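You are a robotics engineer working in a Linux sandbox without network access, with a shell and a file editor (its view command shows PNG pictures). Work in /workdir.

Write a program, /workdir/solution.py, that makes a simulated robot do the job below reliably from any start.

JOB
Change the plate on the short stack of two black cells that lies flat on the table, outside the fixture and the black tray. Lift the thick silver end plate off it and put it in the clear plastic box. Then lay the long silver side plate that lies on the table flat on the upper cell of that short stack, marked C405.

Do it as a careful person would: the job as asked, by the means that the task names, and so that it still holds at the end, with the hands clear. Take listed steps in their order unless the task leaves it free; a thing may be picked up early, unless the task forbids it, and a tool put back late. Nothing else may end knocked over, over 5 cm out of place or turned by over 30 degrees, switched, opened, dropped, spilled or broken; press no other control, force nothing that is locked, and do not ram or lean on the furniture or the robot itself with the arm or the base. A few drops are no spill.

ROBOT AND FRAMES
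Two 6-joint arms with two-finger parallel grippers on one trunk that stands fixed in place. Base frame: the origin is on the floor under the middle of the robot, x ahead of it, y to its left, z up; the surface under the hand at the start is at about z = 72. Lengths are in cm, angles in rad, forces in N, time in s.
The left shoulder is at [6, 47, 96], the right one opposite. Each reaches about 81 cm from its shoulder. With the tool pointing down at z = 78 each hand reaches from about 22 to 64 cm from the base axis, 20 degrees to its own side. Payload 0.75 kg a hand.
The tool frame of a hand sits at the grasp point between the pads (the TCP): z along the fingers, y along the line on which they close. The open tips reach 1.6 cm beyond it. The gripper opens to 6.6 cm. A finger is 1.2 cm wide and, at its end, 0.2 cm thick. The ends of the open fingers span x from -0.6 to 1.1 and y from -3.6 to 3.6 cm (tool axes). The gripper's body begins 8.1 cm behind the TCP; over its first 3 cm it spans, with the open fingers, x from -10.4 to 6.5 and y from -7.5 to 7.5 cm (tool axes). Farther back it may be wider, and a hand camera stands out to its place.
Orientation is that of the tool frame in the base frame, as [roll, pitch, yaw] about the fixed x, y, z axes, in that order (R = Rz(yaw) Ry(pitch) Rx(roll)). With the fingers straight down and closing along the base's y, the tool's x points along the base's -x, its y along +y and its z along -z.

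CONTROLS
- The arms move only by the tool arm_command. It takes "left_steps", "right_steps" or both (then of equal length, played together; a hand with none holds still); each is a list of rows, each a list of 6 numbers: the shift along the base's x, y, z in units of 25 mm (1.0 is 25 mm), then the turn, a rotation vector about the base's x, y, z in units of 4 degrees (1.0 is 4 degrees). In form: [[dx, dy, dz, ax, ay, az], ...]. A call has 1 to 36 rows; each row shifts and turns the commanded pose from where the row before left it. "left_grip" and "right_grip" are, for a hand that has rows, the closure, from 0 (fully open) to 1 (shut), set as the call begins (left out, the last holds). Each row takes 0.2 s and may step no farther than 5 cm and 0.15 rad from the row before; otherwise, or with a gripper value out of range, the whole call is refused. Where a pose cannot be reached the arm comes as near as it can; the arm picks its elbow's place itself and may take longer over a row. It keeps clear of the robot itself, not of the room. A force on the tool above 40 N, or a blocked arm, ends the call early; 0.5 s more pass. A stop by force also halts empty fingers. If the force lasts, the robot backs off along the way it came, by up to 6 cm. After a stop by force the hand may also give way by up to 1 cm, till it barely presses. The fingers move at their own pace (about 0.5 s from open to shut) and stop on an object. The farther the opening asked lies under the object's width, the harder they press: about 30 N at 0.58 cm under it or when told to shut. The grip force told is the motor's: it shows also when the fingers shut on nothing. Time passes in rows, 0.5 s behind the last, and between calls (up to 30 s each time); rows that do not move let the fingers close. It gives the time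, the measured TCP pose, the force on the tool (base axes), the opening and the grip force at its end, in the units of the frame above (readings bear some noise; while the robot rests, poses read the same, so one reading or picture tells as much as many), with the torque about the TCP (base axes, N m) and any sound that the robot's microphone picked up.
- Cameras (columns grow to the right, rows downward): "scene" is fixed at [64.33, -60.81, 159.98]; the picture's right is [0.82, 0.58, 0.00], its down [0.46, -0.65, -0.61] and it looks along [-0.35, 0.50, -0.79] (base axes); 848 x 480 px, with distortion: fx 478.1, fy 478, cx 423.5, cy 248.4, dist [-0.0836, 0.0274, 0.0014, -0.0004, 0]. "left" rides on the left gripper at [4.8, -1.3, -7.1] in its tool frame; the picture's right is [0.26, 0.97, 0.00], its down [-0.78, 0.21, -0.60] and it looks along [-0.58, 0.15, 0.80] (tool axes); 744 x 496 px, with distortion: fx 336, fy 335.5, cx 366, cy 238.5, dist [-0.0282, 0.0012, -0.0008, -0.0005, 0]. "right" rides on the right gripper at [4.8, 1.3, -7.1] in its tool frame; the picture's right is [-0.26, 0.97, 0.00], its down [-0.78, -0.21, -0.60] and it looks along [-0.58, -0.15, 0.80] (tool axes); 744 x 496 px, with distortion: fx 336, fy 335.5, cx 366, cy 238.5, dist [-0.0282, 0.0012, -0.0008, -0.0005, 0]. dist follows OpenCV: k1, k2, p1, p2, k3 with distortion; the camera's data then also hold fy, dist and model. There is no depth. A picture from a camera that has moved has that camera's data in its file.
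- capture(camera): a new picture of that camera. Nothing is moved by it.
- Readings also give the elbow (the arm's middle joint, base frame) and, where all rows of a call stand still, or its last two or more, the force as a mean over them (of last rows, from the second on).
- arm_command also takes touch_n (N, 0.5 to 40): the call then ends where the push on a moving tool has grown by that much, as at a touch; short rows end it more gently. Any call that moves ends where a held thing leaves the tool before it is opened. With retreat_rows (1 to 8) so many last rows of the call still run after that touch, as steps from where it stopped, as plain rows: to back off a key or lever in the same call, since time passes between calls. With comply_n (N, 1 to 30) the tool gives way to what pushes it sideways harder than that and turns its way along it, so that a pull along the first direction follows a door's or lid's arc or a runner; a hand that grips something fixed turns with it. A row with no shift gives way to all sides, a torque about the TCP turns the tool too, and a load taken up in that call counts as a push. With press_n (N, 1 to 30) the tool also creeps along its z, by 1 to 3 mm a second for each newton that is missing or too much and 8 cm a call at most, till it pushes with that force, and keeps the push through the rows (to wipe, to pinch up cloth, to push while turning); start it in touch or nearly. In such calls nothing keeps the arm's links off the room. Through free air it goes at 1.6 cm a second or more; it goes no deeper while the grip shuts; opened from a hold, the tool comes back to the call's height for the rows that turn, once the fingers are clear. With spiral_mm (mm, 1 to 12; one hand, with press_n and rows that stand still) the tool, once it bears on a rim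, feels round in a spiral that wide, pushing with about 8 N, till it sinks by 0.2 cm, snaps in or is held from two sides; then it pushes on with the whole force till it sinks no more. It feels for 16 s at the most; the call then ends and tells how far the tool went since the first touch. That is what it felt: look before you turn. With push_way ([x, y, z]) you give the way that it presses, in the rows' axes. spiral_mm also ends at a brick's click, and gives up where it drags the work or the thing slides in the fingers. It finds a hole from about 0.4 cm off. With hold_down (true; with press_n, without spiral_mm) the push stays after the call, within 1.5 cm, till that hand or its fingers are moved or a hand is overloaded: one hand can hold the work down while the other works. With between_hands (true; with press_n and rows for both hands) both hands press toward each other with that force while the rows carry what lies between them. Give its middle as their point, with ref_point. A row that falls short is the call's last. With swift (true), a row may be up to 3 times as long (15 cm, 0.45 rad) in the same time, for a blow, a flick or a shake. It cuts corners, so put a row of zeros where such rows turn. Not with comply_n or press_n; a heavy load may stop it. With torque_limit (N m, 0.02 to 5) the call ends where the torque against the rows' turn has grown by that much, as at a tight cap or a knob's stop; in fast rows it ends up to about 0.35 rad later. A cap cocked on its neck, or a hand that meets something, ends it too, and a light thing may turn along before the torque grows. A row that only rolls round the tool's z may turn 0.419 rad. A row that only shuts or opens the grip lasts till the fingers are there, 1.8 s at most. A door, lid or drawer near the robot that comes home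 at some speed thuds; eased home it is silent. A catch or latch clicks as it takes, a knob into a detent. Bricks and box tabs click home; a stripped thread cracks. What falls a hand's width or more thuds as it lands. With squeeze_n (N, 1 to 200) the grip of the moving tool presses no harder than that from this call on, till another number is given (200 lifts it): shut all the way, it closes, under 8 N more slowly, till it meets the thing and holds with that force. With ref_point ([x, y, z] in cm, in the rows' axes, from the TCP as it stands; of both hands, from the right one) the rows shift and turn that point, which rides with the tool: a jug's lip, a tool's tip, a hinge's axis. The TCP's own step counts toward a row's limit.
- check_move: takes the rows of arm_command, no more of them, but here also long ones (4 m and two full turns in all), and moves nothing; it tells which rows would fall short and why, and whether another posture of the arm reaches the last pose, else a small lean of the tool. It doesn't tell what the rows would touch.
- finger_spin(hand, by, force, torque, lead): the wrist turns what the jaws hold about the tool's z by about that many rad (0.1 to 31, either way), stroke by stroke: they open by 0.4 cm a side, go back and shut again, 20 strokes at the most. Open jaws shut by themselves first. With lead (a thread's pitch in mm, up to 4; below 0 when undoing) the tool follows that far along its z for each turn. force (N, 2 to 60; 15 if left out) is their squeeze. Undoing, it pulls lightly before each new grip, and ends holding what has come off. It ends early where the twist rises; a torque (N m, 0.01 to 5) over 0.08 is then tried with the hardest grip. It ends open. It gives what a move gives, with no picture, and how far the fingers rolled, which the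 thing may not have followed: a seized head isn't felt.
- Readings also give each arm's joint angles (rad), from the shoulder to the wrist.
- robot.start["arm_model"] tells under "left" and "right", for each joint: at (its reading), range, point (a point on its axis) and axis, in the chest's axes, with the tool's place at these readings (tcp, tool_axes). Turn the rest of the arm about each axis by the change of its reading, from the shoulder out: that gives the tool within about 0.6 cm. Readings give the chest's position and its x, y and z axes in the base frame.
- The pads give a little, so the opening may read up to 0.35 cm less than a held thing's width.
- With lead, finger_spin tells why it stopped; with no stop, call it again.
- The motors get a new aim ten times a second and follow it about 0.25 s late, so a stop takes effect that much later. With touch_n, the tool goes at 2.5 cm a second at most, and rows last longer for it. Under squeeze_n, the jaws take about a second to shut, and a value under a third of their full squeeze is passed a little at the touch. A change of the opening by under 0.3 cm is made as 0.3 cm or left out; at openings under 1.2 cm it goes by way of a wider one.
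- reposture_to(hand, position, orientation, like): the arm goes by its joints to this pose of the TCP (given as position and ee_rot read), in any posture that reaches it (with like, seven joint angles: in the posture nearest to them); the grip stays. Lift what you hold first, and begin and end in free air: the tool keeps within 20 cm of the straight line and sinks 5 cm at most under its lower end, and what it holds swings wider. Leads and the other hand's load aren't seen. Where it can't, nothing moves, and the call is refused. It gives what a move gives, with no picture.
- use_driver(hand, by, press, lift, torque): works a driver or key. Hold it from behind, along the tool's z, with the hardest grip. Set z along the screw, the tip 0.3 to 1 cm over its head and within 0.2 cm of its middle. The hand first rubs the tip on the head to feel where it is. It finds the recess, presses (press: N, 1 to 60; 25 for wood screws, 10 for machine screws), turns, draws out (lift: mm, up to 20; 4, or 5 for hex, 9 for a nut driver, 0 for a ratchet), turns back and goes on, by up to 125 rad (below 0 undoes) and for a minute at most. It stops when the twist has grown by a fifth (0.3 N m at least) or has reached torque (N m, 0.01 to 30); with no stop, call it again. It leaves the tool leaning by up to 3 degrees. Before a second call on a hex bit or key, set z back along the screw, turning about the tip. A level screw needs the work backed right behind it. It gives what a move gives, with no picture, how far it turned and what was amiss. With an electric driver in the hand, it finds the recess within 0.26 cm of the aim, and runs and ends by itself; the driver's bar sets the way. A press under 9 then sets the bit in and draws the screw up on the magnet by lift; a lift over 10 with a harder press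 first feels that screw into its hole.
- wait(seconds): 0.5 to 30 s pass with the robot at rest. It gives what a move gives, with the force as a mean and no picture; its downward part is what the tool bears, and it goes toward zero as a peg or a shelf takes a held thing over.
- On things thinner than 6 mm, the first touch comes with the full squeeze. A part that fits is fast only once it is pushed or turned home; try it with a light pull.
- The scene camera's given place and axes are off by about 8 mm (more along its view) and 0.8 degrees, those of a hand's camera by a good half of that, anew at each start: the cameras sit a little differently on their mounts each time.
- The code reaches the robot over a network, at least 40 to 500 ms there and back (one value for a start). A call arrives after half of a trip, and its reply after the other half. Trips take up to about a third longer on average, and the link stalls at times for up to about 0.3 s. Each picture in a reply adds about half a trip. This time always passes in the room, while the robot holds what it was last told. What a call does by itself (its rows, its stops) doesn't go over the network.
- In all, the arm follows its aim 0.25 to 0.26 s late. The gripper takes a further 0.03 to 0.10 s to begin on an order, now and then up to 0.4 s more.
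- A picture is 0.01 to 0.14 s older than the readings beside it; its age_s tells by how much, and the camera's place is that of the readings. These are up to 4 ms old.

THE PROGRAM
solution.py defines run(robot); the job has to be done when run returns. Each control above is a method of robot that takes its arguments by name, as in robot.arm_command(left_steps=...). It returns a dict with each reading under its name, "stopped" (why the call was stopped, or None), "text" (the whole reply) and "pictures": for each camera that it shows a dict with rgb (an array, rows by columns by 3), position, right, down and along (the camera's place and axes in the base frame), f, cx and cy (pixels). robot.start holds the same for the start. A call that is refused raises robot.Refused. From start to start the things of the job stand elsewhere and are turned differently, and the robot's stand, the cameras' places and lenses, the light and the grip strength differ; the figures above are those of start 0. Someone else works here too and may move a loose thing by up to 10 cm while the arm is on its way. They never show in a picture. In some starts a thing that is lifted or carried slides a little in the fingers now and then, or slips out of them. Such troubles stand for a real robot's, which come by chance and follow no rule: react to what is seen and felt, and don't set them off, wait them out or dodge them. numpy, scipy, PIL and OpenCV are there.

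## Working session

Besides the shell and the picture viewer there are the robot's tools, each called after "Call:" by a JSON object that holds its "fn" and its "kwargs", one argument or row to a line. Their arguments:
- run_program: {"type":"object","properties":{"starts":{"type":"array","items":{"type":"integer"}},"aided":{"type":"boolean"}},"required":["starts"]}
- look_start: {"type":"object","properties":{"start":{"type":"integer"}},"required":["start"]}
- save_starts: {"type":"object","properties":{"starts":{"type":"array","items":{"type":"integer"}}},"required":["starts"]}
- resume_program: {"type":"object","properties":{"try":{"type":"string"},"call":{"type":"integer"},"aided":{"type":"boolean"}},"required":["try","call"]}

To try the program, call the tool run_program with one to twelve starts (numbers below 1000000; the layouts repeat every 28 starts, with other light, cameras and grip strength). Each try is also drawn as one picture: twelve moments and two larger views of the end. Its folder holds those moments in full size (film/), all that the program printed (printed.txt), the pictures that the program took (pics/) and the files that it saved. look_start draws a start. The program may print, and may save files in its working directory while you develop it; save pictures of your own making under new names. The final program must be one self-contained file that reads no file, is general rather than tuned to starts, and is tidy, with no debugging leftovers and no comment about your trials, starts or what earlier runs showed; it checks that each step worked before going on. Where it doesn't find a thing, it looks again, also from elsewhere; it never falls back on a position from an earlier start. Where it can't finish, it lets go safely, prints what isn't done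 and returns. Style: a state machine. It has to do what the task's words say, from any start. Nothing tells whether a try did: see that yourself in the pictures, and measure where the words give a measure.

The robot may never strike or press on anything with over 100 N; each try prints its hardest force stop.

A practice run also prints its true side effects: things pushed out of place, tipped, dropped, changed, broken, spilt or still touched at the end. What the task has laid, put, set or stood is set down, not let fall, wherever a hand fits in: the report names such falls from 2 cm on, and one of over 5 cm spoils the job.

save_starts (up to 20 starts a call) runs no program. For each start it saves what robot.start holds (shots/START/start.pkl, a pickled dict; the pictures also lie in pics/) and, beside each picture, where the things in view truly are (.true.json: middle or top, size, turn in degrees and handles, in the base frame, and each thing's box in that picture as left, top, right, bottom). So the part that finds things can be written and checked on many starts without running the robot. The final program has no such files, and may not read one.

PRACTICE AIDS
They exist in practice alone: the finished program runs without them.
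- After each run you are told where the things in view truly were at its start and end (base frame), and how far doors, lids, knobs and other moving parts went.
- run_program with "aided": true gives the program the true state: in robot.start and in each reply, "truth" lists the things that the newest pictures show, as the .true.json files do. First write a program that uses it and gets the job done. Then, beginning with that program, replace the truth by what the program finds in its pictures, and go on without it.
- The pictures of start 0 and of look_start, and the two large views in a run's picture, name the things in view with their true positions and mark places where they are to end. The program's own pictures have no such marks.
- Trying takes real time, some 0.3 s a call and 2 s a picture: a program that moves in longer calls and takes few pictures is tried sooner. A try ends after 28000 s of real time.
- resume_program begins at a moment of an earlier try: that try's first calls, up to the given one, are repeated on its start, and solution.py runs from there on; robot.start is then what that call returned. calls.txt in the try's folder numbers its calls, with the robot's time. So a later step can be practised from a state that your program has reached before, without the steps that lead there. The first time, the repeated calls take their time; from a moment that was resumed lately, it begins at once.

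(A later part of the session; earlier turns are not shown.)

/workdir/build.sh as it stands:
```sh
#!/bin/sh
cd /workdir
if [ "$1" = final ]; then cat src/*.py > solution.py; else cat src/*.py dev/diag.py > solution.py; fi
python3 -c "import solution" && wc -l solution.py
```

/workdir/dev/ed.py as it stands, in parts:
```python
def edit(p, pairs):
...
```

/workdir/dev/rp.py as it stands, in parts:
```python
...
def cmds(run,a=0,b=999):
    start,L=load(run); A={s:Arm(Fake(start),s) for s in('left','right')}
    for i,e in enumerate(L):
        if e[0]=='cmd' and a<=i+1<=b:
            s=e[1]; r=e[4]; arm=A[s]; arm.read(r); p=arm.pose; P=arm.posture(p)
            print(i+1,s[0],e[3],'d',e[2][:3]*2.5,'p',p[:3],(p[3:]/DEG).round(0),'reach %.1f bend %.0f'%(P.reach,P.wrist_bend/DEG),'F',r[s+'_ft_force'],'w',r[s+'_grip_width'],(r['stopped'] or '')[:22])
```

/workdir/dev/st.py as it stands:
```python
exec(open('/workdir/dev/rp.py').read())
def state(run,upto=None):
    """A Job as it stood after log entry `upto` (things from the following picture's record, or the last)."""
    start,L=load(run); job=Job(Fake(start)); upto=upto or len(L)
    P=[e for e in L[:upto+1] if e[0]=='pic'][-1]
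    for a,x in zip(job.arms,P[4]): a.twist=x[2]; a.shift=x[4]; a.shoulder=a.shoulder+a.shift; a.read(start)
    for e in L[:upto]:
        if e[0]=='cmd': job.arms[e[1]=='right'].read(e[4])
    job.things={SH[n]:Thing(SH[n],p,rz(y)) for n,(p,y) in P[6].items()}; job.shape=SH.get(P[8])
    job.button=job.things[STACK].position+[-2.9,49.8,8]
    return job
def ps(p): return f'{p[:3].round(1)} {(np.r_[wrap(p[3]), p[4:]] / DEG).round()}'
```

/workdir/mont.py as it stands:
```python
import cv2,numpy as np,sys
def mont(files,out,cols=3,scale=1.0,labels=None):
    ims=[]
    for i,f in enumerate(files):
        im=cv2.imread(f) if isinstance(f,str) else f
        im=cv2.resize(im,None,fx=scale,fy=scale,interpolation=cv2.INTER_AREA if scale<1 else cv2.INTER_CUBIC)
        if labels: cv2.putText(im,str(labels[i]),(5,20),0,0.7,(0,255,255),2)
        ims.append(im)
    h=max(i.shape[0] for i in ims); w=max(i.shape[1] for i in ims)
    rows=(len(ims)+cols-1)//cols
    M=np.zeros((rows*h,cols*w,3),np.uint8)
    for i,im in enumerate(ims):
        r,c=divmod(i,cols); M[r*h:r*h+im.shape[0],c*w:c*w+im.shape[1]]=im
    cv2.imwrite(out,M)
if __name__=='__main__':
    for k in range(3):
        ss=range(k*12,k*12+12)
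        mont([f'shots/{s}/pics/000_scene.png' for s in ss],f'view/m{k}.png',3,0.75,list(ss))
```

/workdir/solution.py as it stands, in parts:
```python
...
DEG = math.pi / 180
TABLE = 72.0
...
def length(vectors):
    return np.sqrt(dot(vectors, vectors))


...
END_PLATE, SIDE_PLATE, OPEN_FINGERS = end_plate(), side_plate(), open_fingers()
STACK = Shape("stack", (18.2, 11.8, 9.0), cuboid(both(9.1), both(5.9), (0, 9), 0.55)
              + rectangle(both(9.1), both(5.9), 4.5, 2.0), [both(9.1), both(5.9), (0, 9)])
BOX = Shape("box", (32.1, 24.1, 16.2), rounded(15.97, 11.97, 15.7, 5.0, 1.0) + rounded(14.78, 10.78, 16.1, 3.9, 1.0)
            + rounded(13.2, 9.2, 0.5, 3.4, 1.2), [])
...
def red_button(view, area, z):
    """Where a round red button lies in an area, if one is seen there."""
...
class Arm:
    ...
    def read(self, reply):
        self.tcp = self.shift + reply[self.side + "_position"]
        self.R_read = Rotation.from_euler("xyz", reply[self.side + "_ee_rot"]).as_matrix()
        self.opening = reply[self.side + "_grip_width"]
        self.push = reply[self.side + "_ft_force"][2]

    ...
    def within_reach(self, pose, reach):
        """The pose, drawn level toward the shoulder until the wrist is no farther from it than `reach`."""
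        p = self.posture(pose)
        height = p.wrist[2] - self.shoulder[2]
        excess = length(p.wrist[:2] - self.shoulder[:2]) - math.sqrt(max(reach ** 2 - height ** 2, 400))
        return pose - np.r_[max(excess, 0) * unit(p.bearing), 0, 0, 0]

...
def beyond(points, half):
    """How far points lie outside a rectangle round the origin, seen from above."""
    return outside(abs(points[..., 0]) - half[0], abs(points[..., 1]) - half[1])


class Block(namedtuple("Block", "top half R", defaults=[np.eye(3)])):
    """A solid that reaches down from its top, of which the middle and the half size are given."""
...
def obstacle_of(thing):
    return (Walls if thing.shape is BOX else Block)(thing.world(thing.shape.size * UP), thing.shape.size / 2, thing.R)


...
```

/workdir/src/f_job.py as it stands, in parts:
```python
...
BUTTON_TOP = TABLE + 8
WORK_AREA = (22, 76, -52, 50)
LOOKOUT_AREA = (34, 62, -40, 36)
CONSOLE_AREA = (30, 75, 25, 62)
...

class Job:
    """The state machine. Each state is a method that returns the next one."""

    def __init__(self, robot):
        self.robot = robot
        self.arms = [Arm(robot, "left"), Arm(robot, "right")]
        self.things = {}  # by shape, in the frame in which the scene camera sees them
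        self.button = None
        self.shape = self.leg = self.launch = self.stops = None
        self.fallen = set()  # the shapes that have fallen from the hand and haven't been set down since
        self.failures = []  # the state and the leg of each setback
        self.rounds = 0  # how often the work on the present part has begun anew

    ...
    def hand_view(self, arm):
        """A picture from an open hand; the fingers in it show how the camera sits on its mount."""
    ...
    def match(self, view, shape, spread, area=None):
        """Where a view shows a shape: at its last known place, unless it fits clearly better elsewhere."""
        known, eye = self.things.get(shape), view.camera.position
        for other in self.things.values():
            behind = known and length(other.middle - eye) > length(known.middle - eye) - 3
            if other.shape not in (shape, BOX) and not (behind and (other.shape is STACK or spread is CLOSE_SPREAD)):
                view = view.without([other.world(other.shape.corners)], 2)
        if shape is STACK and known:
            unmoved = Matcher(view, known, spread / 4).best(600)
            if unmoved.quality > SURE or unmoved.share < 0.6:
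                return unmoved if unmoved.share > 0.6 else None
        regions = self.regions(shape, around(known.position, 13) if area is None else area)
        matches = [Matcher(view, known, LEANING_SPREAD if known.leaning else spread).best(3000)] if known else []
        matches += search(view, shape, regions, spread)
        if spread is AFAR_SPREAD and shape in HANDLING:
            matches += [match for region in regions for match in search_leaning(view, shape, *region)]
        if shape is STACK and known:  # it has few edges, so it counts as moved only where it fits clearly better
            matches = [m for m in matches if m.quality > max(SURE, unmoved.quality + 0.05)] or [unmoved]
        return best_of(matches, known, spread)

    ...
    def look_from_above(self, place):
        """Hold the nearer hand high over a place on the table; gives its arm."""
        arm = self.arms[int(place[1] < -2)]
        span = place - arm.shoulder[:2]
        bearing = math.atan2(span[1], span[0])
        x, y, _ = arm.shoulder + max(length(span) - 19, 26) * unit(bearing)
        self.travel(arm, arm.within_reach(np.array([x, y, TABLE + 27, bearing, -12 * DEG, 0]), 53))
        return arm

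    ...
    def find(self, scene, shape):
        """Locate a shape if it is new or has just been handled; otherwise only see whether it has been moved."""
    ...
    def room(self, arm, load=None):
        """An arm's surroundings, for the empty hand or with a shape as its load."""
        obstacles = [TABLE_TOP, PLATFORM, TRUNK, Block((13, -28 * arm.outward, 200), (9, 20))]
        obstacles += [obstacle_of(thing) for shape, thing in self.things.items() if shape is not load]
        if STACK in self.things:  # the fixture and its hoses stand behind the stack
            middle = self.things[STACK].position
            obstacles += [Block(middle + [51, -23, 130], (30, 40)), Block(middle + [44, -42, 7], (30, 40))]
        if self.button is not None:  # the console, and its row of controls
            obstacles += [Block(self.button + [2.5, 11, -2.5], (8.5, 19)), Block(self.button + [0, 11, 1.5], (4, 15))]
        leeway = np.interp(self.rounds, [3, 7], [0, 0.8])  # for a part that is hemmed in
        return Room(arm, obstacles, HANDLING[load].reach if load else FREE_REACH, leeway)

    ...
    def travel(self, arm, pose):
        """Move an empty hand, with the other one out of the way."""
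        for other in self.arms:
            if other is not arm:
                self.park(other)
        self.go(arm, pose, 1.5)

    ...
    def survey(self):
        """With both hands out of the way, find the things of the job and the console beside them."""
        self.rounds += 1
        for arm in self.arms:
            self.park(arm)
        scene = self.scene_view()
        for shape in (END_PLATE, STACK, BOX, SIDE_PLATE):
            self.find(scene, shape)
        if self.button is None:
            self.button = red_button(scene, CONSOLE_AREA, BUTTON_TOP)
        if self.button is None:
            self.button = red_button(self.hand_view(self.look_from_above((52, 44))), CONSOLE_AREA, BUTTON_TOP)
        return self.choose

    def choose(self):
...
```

View /workdir/tmp_a.png

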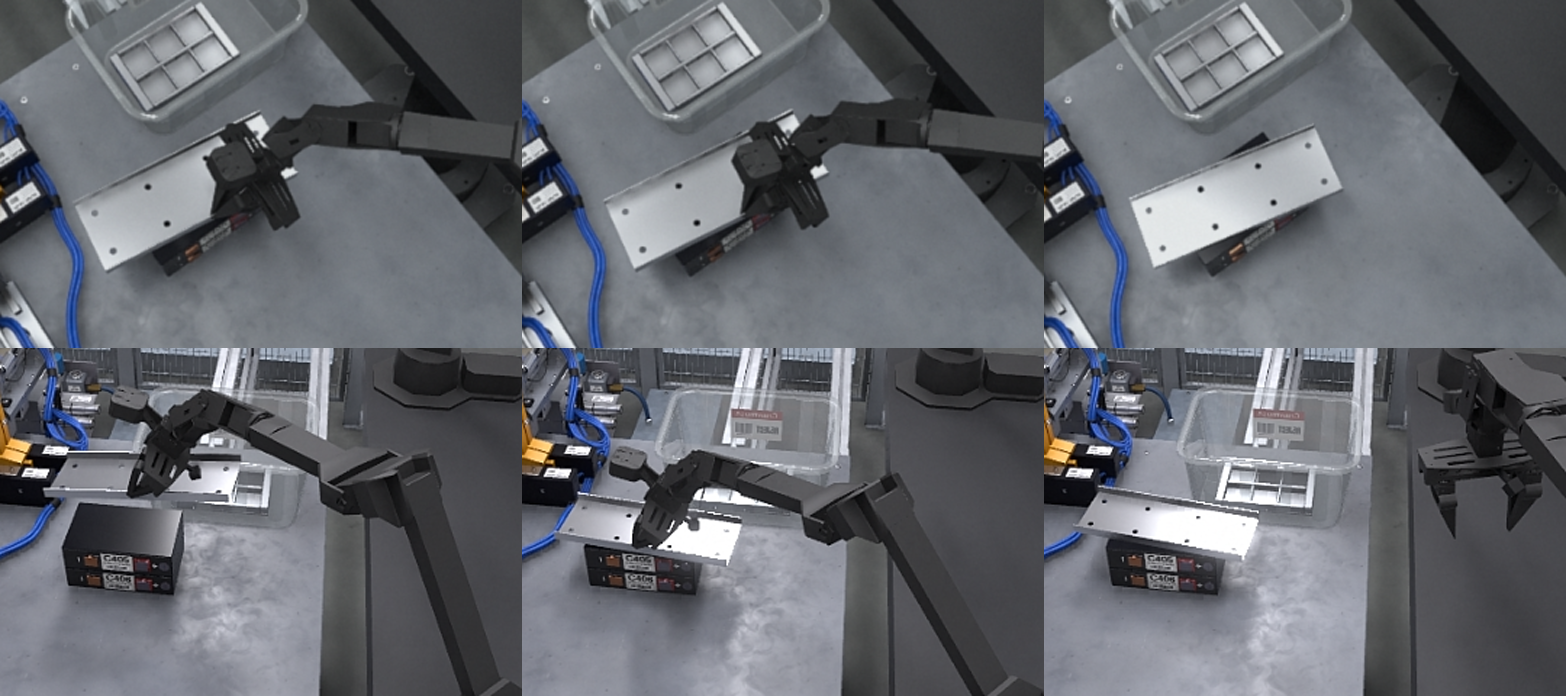

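```bash
cd /workdir; cp solution.py dev/solution_040.py; cp -r src src_v9; grep -n "button" src/*.py dev/*.py | grep -v solution_040 | cut -c1-150 | head -30; python3 - <<'E'
exec(open('/workdir/dev/ed.py').read())
edit('src/f_job.py',[
("WORK_AREA = (22, 76, -52, 50)\nLOOKOUT_AREA = (34, 62, -40, 36)","WORK_AREA = (20, 76, -52, 50)\nLOOKOUT_AREA = (28, 62, -40, 36)"),
("""class Job:
""",'''def console_in(view):
    """Blocks that cover the console and its row of controls, placed by its red button; none if that isn't seen."""
    button = red_button(view, CONSOLE_AREA, BUTTON_TOP)
    if button is None:
        return []
    return [Block(button + [2.5, 11, -2.5], (8.5, 19)), Block(button + [0, 11, 1.5], (4, 15))]


class Job:
'''),
("        self.button = None\n","        self.console = []\n"),
("""        if shape is STACK and known:  # it has few edges""","""        for block in self.console:  # its light top resembles a plate
            matches = [m for m in matches if beyond(m.thing.position - block.top, block.half) > 0]
        if shape is STACK and known:  # it has few edges"""),
("""        self.travel(arm, arm.within_reach(np.array([x, y, TABLE + 27, bearing, -12 * DEG, 0]), 53))
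""","""        lean = np.interp(length(span), [25, 40], [-28, -12]) * DEG
        self.travel(arm, arm.within_reach(np.array([x, y, TABLE + 27, bearing, lean, 0]), 53))
"""),
("""        obstacles += [obstacle_of(thing) for shape, thing in self.things.items() if shape is not load]
""","""        obstacles += [obstacle_of(thing) for shape, thing in self.things.items() if shape is not load] + self.console
"""),
("""        if self.button is not None:  # the console, and its row of controls
            obstacles += [Block(self.button + [2.5, 11, -2.5], (8.5, 19)), Block(self.button + [0, 11, 1.5], (4, 15))]
""",""),
("""        for shape in (END_PLATE, STACK, BOX, SIDE_PLATE):
            self.find(scene, shape)
        if self.button is None:
            self.button = red_button(scene, CONSOLE_AREA, BUTTON_TOP)
        if self.button is None:
            self.button = red_button(self.hand_view(self.look_from_above((52, 44))), CONSOLE_AREA, BUTTON_TOP)
        return self.choose
""","""        self.console = self.console or console_in(scene) or console_in(self.hand_view(self.look_from_above((52, 44))))
        for shape in (END_PLATE, STACK, BOX, SIDE_PLATE):
            self.find(scene, shape)
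        return self.choose
"""),
])
E
./build.sh; awk 'length>120{print FILENAME": "FNR}' src/*.py; cat dev/z1.py | head -70
```

```text
src/c_vision.py:256:def red_button(view, area, z):
src/c_vision.py:257:    """Where a round red button lies in an area, if one is seen there."""
src/f_job.py:63:        self.button = None
src/f_job.py:230:        if self.button is not None:  # the console, and its row of controls
src/f_job.py:231:            obstacles += [Block(self.button + [2.5, 11, -2.5], (8.5, 19)), Block(self.button + [0, 11, 1.5], (4, 15))]
src/f_job.py:370:        if self.button is None:
src/f_job.py:371:            self.button = red_button(scene, CONSOLE_AREA, BUTTON_TOP)
src/f_job.py:372:        if self.button is None:
src/f_job.py:373:            self.button = red_button(self.hand_view(self.look_from_above((52, 44))), CONSOLE_AREA, BUTTON_TOP)
dev/p1.py:11:    d,T=shot(s); job=Job(Fake(d)); job.things=dict(T); job.button=T[STACK].position+[-2.9,49.8,8]
dev/q3.py:7:    print(red_button(v,CONSOLE_AREA,BUTTON_TOP))
dev/st.py:10:    job.button=job.things[STACK].position+[-2.9,49.8,8]
dev/z1.py:9:    r=np.random.default_rng(seed); d,T=shot(seed%28); job=Job(Fake(d)); job.things=dict(T); job.button=T[STACK].position+[-2.9,49.8,8]; S=
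dev/z2.py:3:    r=np.random.default_rng(seed); d,T=shot(seed%28); job=Job(Fake(d)); job.things=dict(T); job.button=T[STACK].position+[-2.9,49.8,8]; S=
1600 solution.py
exec(open('/workdir/dev/s1.py').read().split("if __name__")[0])
def ps(p): return f'{p[:3].round(1)} {(np.r_[wrap(p[3]), p[4:]] / DEG).round()}'
def clear(job,th):
    keep=job.things.pop(th.shape); room=job.room(job.arms[0]); job.things[th.shape]=keep; P=th.world(grid(np.linspace(-.5,.5,15),np.linspace(-.5,.5,9),[0])*th.shape.size)+[0,0,1]
    if th.shape is BOX: P=th.world(grid(np.linspace(-.5,.5,15),np.linspace(-.5,.5,9),[0])*[27,19,0])+[0,0,1]
    if BOX in job.things and th.shape is not BOX and job.in_box(th): return False
    return min(o.gap(P).min() for o in room.obstacles[1:] if not(th.position[2]>75 and o.top[2]<=STACK_TOP))>0.1
def scenario(kind,seed):
    r=np.random.default_rng(seed); d,T=shot(seed%28); job=Job(Fake(d)); job.things=dict(T); job.button=T[STACK].position+[-2.9,49.8,8]; S=T[STACK].position
    for _ in range(200):
        mv=r.uniform(4,10.5)*unit(r.uniform(0,7))
        if kind=='side': th=Thing(SIDE_PLATE,T[SIDE_PLATE].position+mv,rz(T[SIDE_PLATE].yaw+r.normal()*5*DEG)); job.shape=SIDE_PLATE
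        if kind=='box': th=Thing(BOX,T[BOX].position+mv,rz(T[BOX].yaw+r.normal()*3*DEG)); job.shape=END_PLATE
        if kind=='efall': th=Thing(END_PLATE,S+[r.uniform(-24,-5),r.uniform(-15,12),0],rz(r.uniform(0,4))); job.shape=END_PLATE
        if kind=='sfall': th=Thing(SIDE_PLATE,S+[r.uniform(-22,4),r.uniform(5,28),0],rz(r.uniform(0,4))); job.shape=SIDE_PLATE
        if kind=='etop': th=Thing(END_PLATE,S+[r.uniform(-8,1),r.uniform(-5,5),9],rz(T[END_PLATE].yaw+r.uniform(-1,1))); job.shape=END_PLATE
        if kind=='stop': th=Thing(SIDE_PLATE,S+[r.uniform(-7,5),r.uniform(-2,5.5),9],rz(r.uniform(-.8,.8))); job.shape=SIDE_PLATE
        if job.shape is SIDE_PLATE: job.things.pop(END_PLATE,0)
        if clear(job,th): break
    else: return None
    job.things[th.shape]=th
    for a in job.arms: a.twist=rot(r.normal(size=3)*[2.5,2.5,4]*DEG); a.shoulder=a.shoulder+r.normal(size=3)*[1.2,1.2,.5]
    return job,th
def solve(job):
    out=''
    for k in range(8):
        job.rounds=k
        if (job.boxed() if job.shape is END_PLATE else job.laid()): return out
        job.leg=None
        try: job.plan()
        except Setback: return out+' NONE'
        l=job.leg; arm=l.arm; out+=f' {arm.side[0]}{"c" if l.carried else "d"}'
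        rest=np.r_[13,24*arm.outward,TABLE+32,-75*DEG*arm.outward,0,0]
        if not job.room(arm).route(rest,job.viewpoint(l)): out+=' NOWAYIN'
        job.things[job.shape]=Thing(job.shape,l.spot[:3],rz(l.spot[3]))
        if not job.room(arm).route(raised(hand_pose(l.spot,l.grip),4)+np.r_[np.random.normal(size=3)*.4,np.random.normal(size=3)*1.5*DEG],rest): out+=' NOWAYOUT'
    return out+' LONG'
if __name__=='__main__':
  for kind in sys.argv[3:]:
    C=Counter()
    for seed in range(int(sys.argv[1]),int(sys.argv[2])):
        sc=scenario(kind,seed)
        if not sc: continue
        job,th=sc; t=time.time(); res=solve(job); C[res]+=1
        if not res.islower() and res: print(kind,seed,'stack',job.things[STACK].position[:2].round(),th.position.round(1),round(th.yaw/DEG),res,'%.0fs'%(time.time()-t),flush=True)
    print(kind,dict(C),flush=True)
```

```bash
cd /workdir; sed -i -E 's/job\.button=([A-Za-z.]+\[STACK\]\.position\+\[-2\.9,49\.8,8\])/job.console=console_at(\1)/' dev/p1.py dev/st.py dev/z1.py dev/z2.py; cat >> dev/rp.py <<'E'
def console_at(b): return [Block(b + [2.5, 11, -2.5], (8.5, 19)), Block(b + [0, 11, 1.5], (4, 15))]
E
head -3 dev/p1.py | cut -c1-200; head -3 dev/s1.py | cut -c1-200; sed -n 36,56p runs/040_start83/calls.txt | tr '\n' ';'
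```

```text
exec(open('/workdir/dev/s1.py').read().split("if __name__")[0])
np.set_printoptions(suppress=True,precision=1,linewidth=250)
def show(job):
exec(open('/workdir/dev/rp.py').read())
def shot(s):
    d=pickle.load(open(f'/workdir/shots/{s}/start.pkl','rb')); tl=json.load(open(f'/workdir/shots/{s}/pics/000_scene.true.json'))
36 93.3 s arm_command;37 96.5 s arm_command;38 100.4 s arm_command;39 100.6 s capture;40 112.6 s arm_command;41 114.5 s arm_command;42 114.7 s capture;43 117.2 s capture;44 129.0 s arm_command;45 131.4 s arm_command;46 131.6 s capture;47 137.3 s arm_command;48 141.2 s arm_command;49 145.1 s arm_command;50 145.3 s capture;51 153.8 s arm_command;52 155.5 s arm_command;53 155.7 s capture;54 170.2 s arm_command;55 174.3 s arm_command;56 174.5 s capture;
```

Call:
{"fn": "resume_program", "kwargs": {
  "try": "040_start83",
  "call": 41,
  "aided": true
}}

```text
start 83: the program ran to its end; ended at 413 s after 107 calls; force stops 0; side effects: none; picture: runs/041_start83/film.png
truly, at the start (base frame, cm): end plate middle [49.8, -3.0, 82.0], turned -90.0 degrees; reject box middle [34.9, -28.8, 80.1], turned 4.0 degrees; side plate middle [30.4, 33.6, 72.8], turned -82.0 degrees; battery cell middle [48.0, -2.8, 78.7], turned 0.0 degrees; battery cell middle [48.0, -2.8, 74.2], turned 0.0 degrees; red stop button middle [45.1, 46.9, 79.1], slid to 0.0 (shut 0.0, open 0.8)
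truly, at the end (base frame, cm): end plate middle [34.8, -28.5, 73.4], turned -176.0 degrees; reject box middle [34.9, -28.8, 80.1], turned 4.0 degrees; side plate middle [48.0, -2.5, 81.8], turned 1.0 degrees; battery cell middle [48.0, -2.8, 78.7], turned 0.0 degrees
truly, parts that move: red stop button slides from 0 (shut) to 8 (open) mm: 0 at the start, 0 to 0 on the way, 0 at the end; tall yellow clamp slides from 0 (shut) to 20 (open) mm: 0 at the start, 0 to 0 on the way, 0 at the end; short yellow clamp slides from 0 (shut) to 20 (open) mm: 0 at the start, 0 to 0 on the way, 0 at the end; near black pusher slides from 0 (shut) to 20 (open) mm: 0 at the start, 0 to 0 on the way, 0 at the end; far black pusher slides from 0 (shut) to 12 (open) mm: 0 at the start, 0 to 0 on the way, 0 at the end; rear clamp switch turns from 0 (shut) to 90 (open) degrees: 0 at the start, 0 to 0 on the way, 0 at the end; front clamp switch turns from 0 (shut) to 90 (open) degrees: 0 at the start, 0 to 0 on the way, 0 at the end; side clamp switch turns from 0 (shut) to 90 (open) degrees: 0 at the start, 0 to 0 on the way, 0 at the end
Setback: the side plate isn't under the hand.
calls 107 pics 21 t 412.6 cpu 112 legs 2
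```

```bash
cd /workdir; ls runs | tail -3; cut -c1-150 runs/041_start83/diag.txt | head -60; tail -3 solution.py | cut -c1-100
```

```text
040_start92
040_start93
041_start83
[survey] call 0 t 0
    #1 end plate NONE q0.37
    mount q0.71 [0.23 0.5  0.09]
    #2 end plate NONE q0.27
    mount q0.81 [0.28 0.5  0.04]
    #3 end plate NONE q0.29
    mount q0.80 [-0.15 -0.35  0.36]
    #4 end plate NONE q0.31
    mount q0.74 [0.3  0.5  0.03]
    #5 end plate q0.60 s1.00 err [ 0.7 -0.2 -0.1] 5
    shift [ 0.   0.  -0.3] twist [ 2.1 -2.1  0.4] 
    #5 end plate q0.37 s1.00 err [-0.9  0.3 -1.9] -0
    #5 stack q0.64 s1.00 err [-0.6  0.1 -1.5] -0
    #5 box q0.63 s1.00 err [-0.4  0.  -0.4] -0
    #5 side plate q0.56 s1.00 err [-0.6  1.2 -2.9] -0
[choose] call 20 t 181
    plan left c3.3 carry grip [-1.6 -5.3] pick [36.4 31.5 72.2] [98. 45.  0.] place [44.4 -7.5 81.2] [-20.  45.   0.] reach [44.8 55.2]
[approach] call 20 t 181
    #6 box q0.63 s1.00 err [-0.4 -0.  -0.3] -0
    #6 side plate q0.56 s0.95 err [-0.5  1.1 -2.7] -0
    mount q0.73 [-0.21 -0.32  0.26]
    #7 side plate q0.70 s1.00 err [-1.  -0.1  0.3] 3
    shift [ 0.8 -1.2 -0.3] twist [ 2.3 -1.5  3.5] 
[hover] call 26 t 208
    mount q0.74 [-0.25 -0.35  0.36]
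    #8 side plate q0.47 s0.43 err [ 1.7 -1.   0.3] 1
    shift [ 0.8 -1.2 -0.6] twist [ 2.4 -2.1  3.4] 
Setback: the side plate isn't under the hand.
[recover] call 29 t 222
[survey] call 29 t 222
    #9 end plate q0.37 s1.00 err [-0.9  0.3 -1.8] -1
    #9 stack q0.61 s1.00 err [-0.4 -0.3 -0.7] -0
    #9 box q0.63 s1.00 err [-0.4  0.  -0.3] -0
    #9 side plate q0.40 s1.00 err [-0.4  0.4 -1.8] 0
[choose] call 34 t 236
    plan left c3.2 carry grip [ 0.4 -5.3] pick [28.7 32.3 72.2] [98. 15. -0.] place [52.2 25.  72.2] [-165.   15.    0.] reach [29.1 52.7]
[approach] call 34 t 236
    #10 box q0.62 s1.00 err [-0.4 -0.  -0.3] -0
    #10 side plate q0.38 s0.98 err [-0.3  0.2 -1.5] 0
    mount q0.76 [-0.15 -0.37  0.35]
    #11 side plate q0.56 s0.98 err [ 0.2 -1.  -0.2] -0
    shift [ 1.1 -1.2 -0.5] twist [ 2.  -1.6  3. ] 
[hover] call 38 t 250
    mount q0.75 [-0.2  -0.31  0.37]
    #12 side plate q0.57 s0.44 err [ 0.8 -1.2 -0.5] 2
    shift [ 0.8 -1.1  0. ] twist [ 2.3 -0.3  4.5] 
[grasp] call 41 t 265
    lowered: off [-0.2  0.1  0.1] [-0.3  0.3  0.2]
    shut 0.15
    #13 box q0.63 s1.00 err [-0.4 -0.  -0.3] -0
    #13 side plate q0.42 s0.50 err [-0.1 -0.3 -0.9] 1
    route ['[52.2 25.  76.7] [-165.   15.    0.]'] 4 from [32.8 31.5 74.3] [88. 15.  0.] R 32.7
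[lift] call 50 t 281
[carry] call 52 t 288
[aim] call 56 t 304
    shift [ 0.1 -1.4  0. ] twist [ 2.3 -0.3  4.5] 
    load q0.50 err [ 0.1 -1.4  1.1] -0 true tilt 3
    #14 stack q0.60 s1.00 err [-0.3 -0.3 -0.6] -0
    route ['[52.2 25.  76.7] [-166.   15.    0.]'] 2 from [47.5 26.4 88.8] [-165.   17.   -0.] R 51.2
[set_down] call 57 t 304
    print('\n'.join(l[:110] for l in out.getvalue().split('\n') if l.startswith(('Setback', 'Done', 
    print('calls', spy.n, 'pics', spy.pics, 't', spy.t, 'cpu %.0f' % (time.process_time() - t0), 'le
    pickle.dump((robot.start['arm_model'], {k: v for k, v in robot.start.items() if k not in ('pictu
```

Call:
{"fn": "resume_program", "kwargs": {
  "try": "040_start83",
  "call": 49,
  "aided": true
}}

```text
start 83: the program ran to its end; ended at 322 s after 64 calls; force stops 1, the hardest at 40 N; side effects: none; picture: runs/042_start83/film.png
truly, at the start (base frame, cm): end plate middle [49.8, -3.0, 82.0], turned -90.0 degrees; reject box middle [34.9, -28.8, 80.1], turned 4.0 degrees; side plate middle [30.4, 33.6, 72.8], turned -82.0 degrees; battery cell middle [48.0, -2.8, 78.7], turned 0.0 degrees; battery cell middle [48.0, -2.8, 74.2], turned 0.0 degrees; red stop button middle [45.1, 46.9, 79.1], slid to 0.0 (shut 0.0, open 0.8)
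truly, at the end (base frame, cm): end plate middle [34.8, -28.5, 73.4], turned -176.0 degrees; reject box middle [34.9, -28.8, 80.1], turned 4.0 degrees; side plate middle [47.9, -3.1, 81.8], turned -5.0 degrees; battery cell middle [48.0, -2.8, 78.7], turned 0.0 degrees
truly, parts that move: red stop button slides from 0 (shut) to 8 (open) mm: 0 at the start, 0 to 0 on the way, 0 at the end; rear clamp switch turns from 0 (shut) to 90 (open) degrees: 0 at the start, 0 to 0 on the way, 0 at the end; front clamp switch turns from 0 (shut) to 90 (open) degrees: 0 at the start, 0 to 0 on the way, 0 at the end; side clamp switch turns from 0 (shut) to 90 (open) degrees: 0 at the start, 0 to 0 on the way, 0 at the end; blue reset button slides from 0 (shut) to 4 (open) mm: -0 at the start, -0 to -0 on the way, -0 at the end; console power switch turns from 0 (shut) to 90 (open) degrees: 90 at the start, 90 to 90 on the way, 90 at the end; tall yellow clamp slides from 0 (shut) to 20 (open) mm: 0 at the start, 0 to 0 on the way, 0 at the end; short yellow clamp slides from 0 (shut) to 20 (open) mm: 0 at the start, 0 to 0 on the way, 0 at the end
   STOP 42 stopped in row 1 (left hand): the force on the tool passed its limit at 40 N (the readings
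calls 64 pics 14 t 321.4 cpu 80 legs 1
```

```bash
cd /workdir; cut -c1-150 runs/042_start83/diag.txt | head -50; python3 - <<'E'
exec(open('/workdir/dev/rp.py').read())
cmds('042_start83',38,45)
E
```

```text
[survey] call 0 t 0
    #1 end plate NONE q0.37
    mount q0.70 [0.28 0.46 0.05]
    #2 end plate NONE q0.28
    mount q0.82 [0.27 0.51 0.04]
    #3 end plate NONE q0.55
    mount q0.80 [-0.16 -0.3   0.38]
    #4 end plate NONE q0.32
    mount q0.74 [0.29 0.48 0.06]
    #5 end plate q0.60 s1.00 err [ 0.7 -0.2 -0.1] 5
    shift [ 0.   0.  -0.3] twist [ 2.  -2.   0.4] 
    #5 end plate q0.37 s1.00 err [-0.9  0.3 -1.8] -1
    #5 stack q0.64 s1.00 err [-0.6  0.1 -1.6] -0
    #5 box q0.62 s1.00 err [-0.4  0.  -0.4] -0
    #5 side plate NONE q0.40
    mount q0.78 [-0.17 -0.35  0.33]
    #6 side plate NONE q0.46
    mount q0.80 [-0.2  -0.34  0.42]
    #7 side plate q0.69 s0.67 err [-0.6 -0.1  0.1] 3
    shift [ 0.   0.  -0.1] twist [-3.  -0.3 -0.9] 
    #7 side plate q0.40 s1.00 err [-0.4  0.4 -1.7] 0
[choose] call 25 t 228
    plan left c1.9 carry grip [-0.4 -5.3] pick [28.8 31.5 72.2] [-82.  25.   0.] place [48.7  2.2 81.2] [-5. 25.  0.] reach [24.1 55.5]
[approach] call 25 t 228
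    #8 box q0.62 s1.00 err [-0.4  0.  -0.4] -0
    #8 side plate q0.40 s1.00 err [-0.4  0.4 -1.8] 0
    mount q0.83 [-0.27 -0.34  0.32]
    #9 side plate q0.66 s0.98 err [ 0.2 -0.3  0.2] 4
    shift [ 0.8 -0.7 -0.3] twist [-1.8  2.7  2.7] 
[hover] call 29 t 243
    mount q0.82 [-0.26 -0.32  0.32]
    #10 side plate q0.65 s0.40 err [ 1.3 -0.5  0.1] 3
    shift [-0.1 -1.5 -0.4] twist [0.9 1.6 4.9] 
    mount q0.83 [-0.21 -0.36  0.39]
    #11 side plate q0.62 s0.40 err [ 0.4 -1.  -0.1] 0
    shift [ 0.  -1.5 -0.3] twist [0.7 1.7 4.9] 
[grasp] call 35 t 263
    lowered: off [ 0.3 -0.1 -0. ] [-0.3  0.6  0.9]
   STOP 42 stopped in row 1 (left hand): the force on the tool passed its limit at 40 N (the readings
    shut 0.15
    #12 box q0.62 s1.00 err [-0.4 -0.  -0.4] -0
    #12 side plate q0.41 s0.55 err [-0.  -0.3 -0.8] 0
    route ['[48.7  1.7 85.6] [-5. 25.  0.]'] 3 from [33.2 30.3 74.1] [-92.  25.   0.] R 28.0
[lift] call 44 t 277
[carry] call 46 t 283
[aim] call 49 t 291
    shift [-0.1 -1.2 -0.3] twist [0.7 1.7 4.9] 
    load q0.57 err [-0.3 -0.4  1.1] -2 true tilt 5
    #13 stack q0.55 s0.73 err [-0.3 -0.2 -0.4] -0
    route ['[48.7  1.8 85.6] [-7. 25.  0.]'] 2 from [44.6  5.9 86.1] [-10.  25.   3.] R 50.8
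38 l 2 d [-0.1   0.03 -1.9 ] p [28.53 33.04 73.81] [-76.  26.  -2.] reach 21.9 bend 24 F [-7.3, 1.8, 6.8] w 3.18 
39 l 1 d [ 0.17 -0.12 -0.6 ] p [28.77 33.01 73.15] [-76.  26.  -2.] reach 22.2 bend 24 F [-7.8, 1.0, 8.1] w 3.18 
40 l 1 d [-0.07 -0.09 -0.6 ] p [28.7  33.01 72.49] [-76.  26.  -2.] reach 22.3 bend 24 F [-7.5, 1.8, 7.4] w 3.18 
41 l 1 d [ 0.   -0.09 -0.6 ] p [29.   32.8  72.38] [-77.  27.  -1.] reach 22.3 bend 25 F [-8.1, 5.6, 21.8] w 3.26 
42 l 4 d [0. 0. 0.] p [29.18 32.68 72.41] [-76.  28.  -1.] reach 22.3 bend 25 F [-2.6, -0.5, 0.6] w 0.18 stopped in row 1 (left
43 l 4 d [0. 0. 0.] p [29.2  32.67 72.41] [-76.  28.  -1.] reach 22.3 bend 25 F [-0.3, 3.6, -0.5] w 0.15 
45 l 3 d [0. 0. 3.] p [29.07 32.83 74.97] [-76.  27.  -1.] reach 22.1 bend 25 F [8.3, -2.4, -12.7] w 0.15 
```

```bash
cd /workdir; ./build.sh final; awk 'length>120{print FILENAME": "FNR}' solution.py; grep -n -i -E "truth|pickle|open\(|Spy" solution.py; tail -3 solution.py; md5sum solution.py
```

```text
1518 solution.py

def run(robot):
    Job(robot).run()
05b296f8a3e2874a073b1f0f299d23a8  solution.py
```

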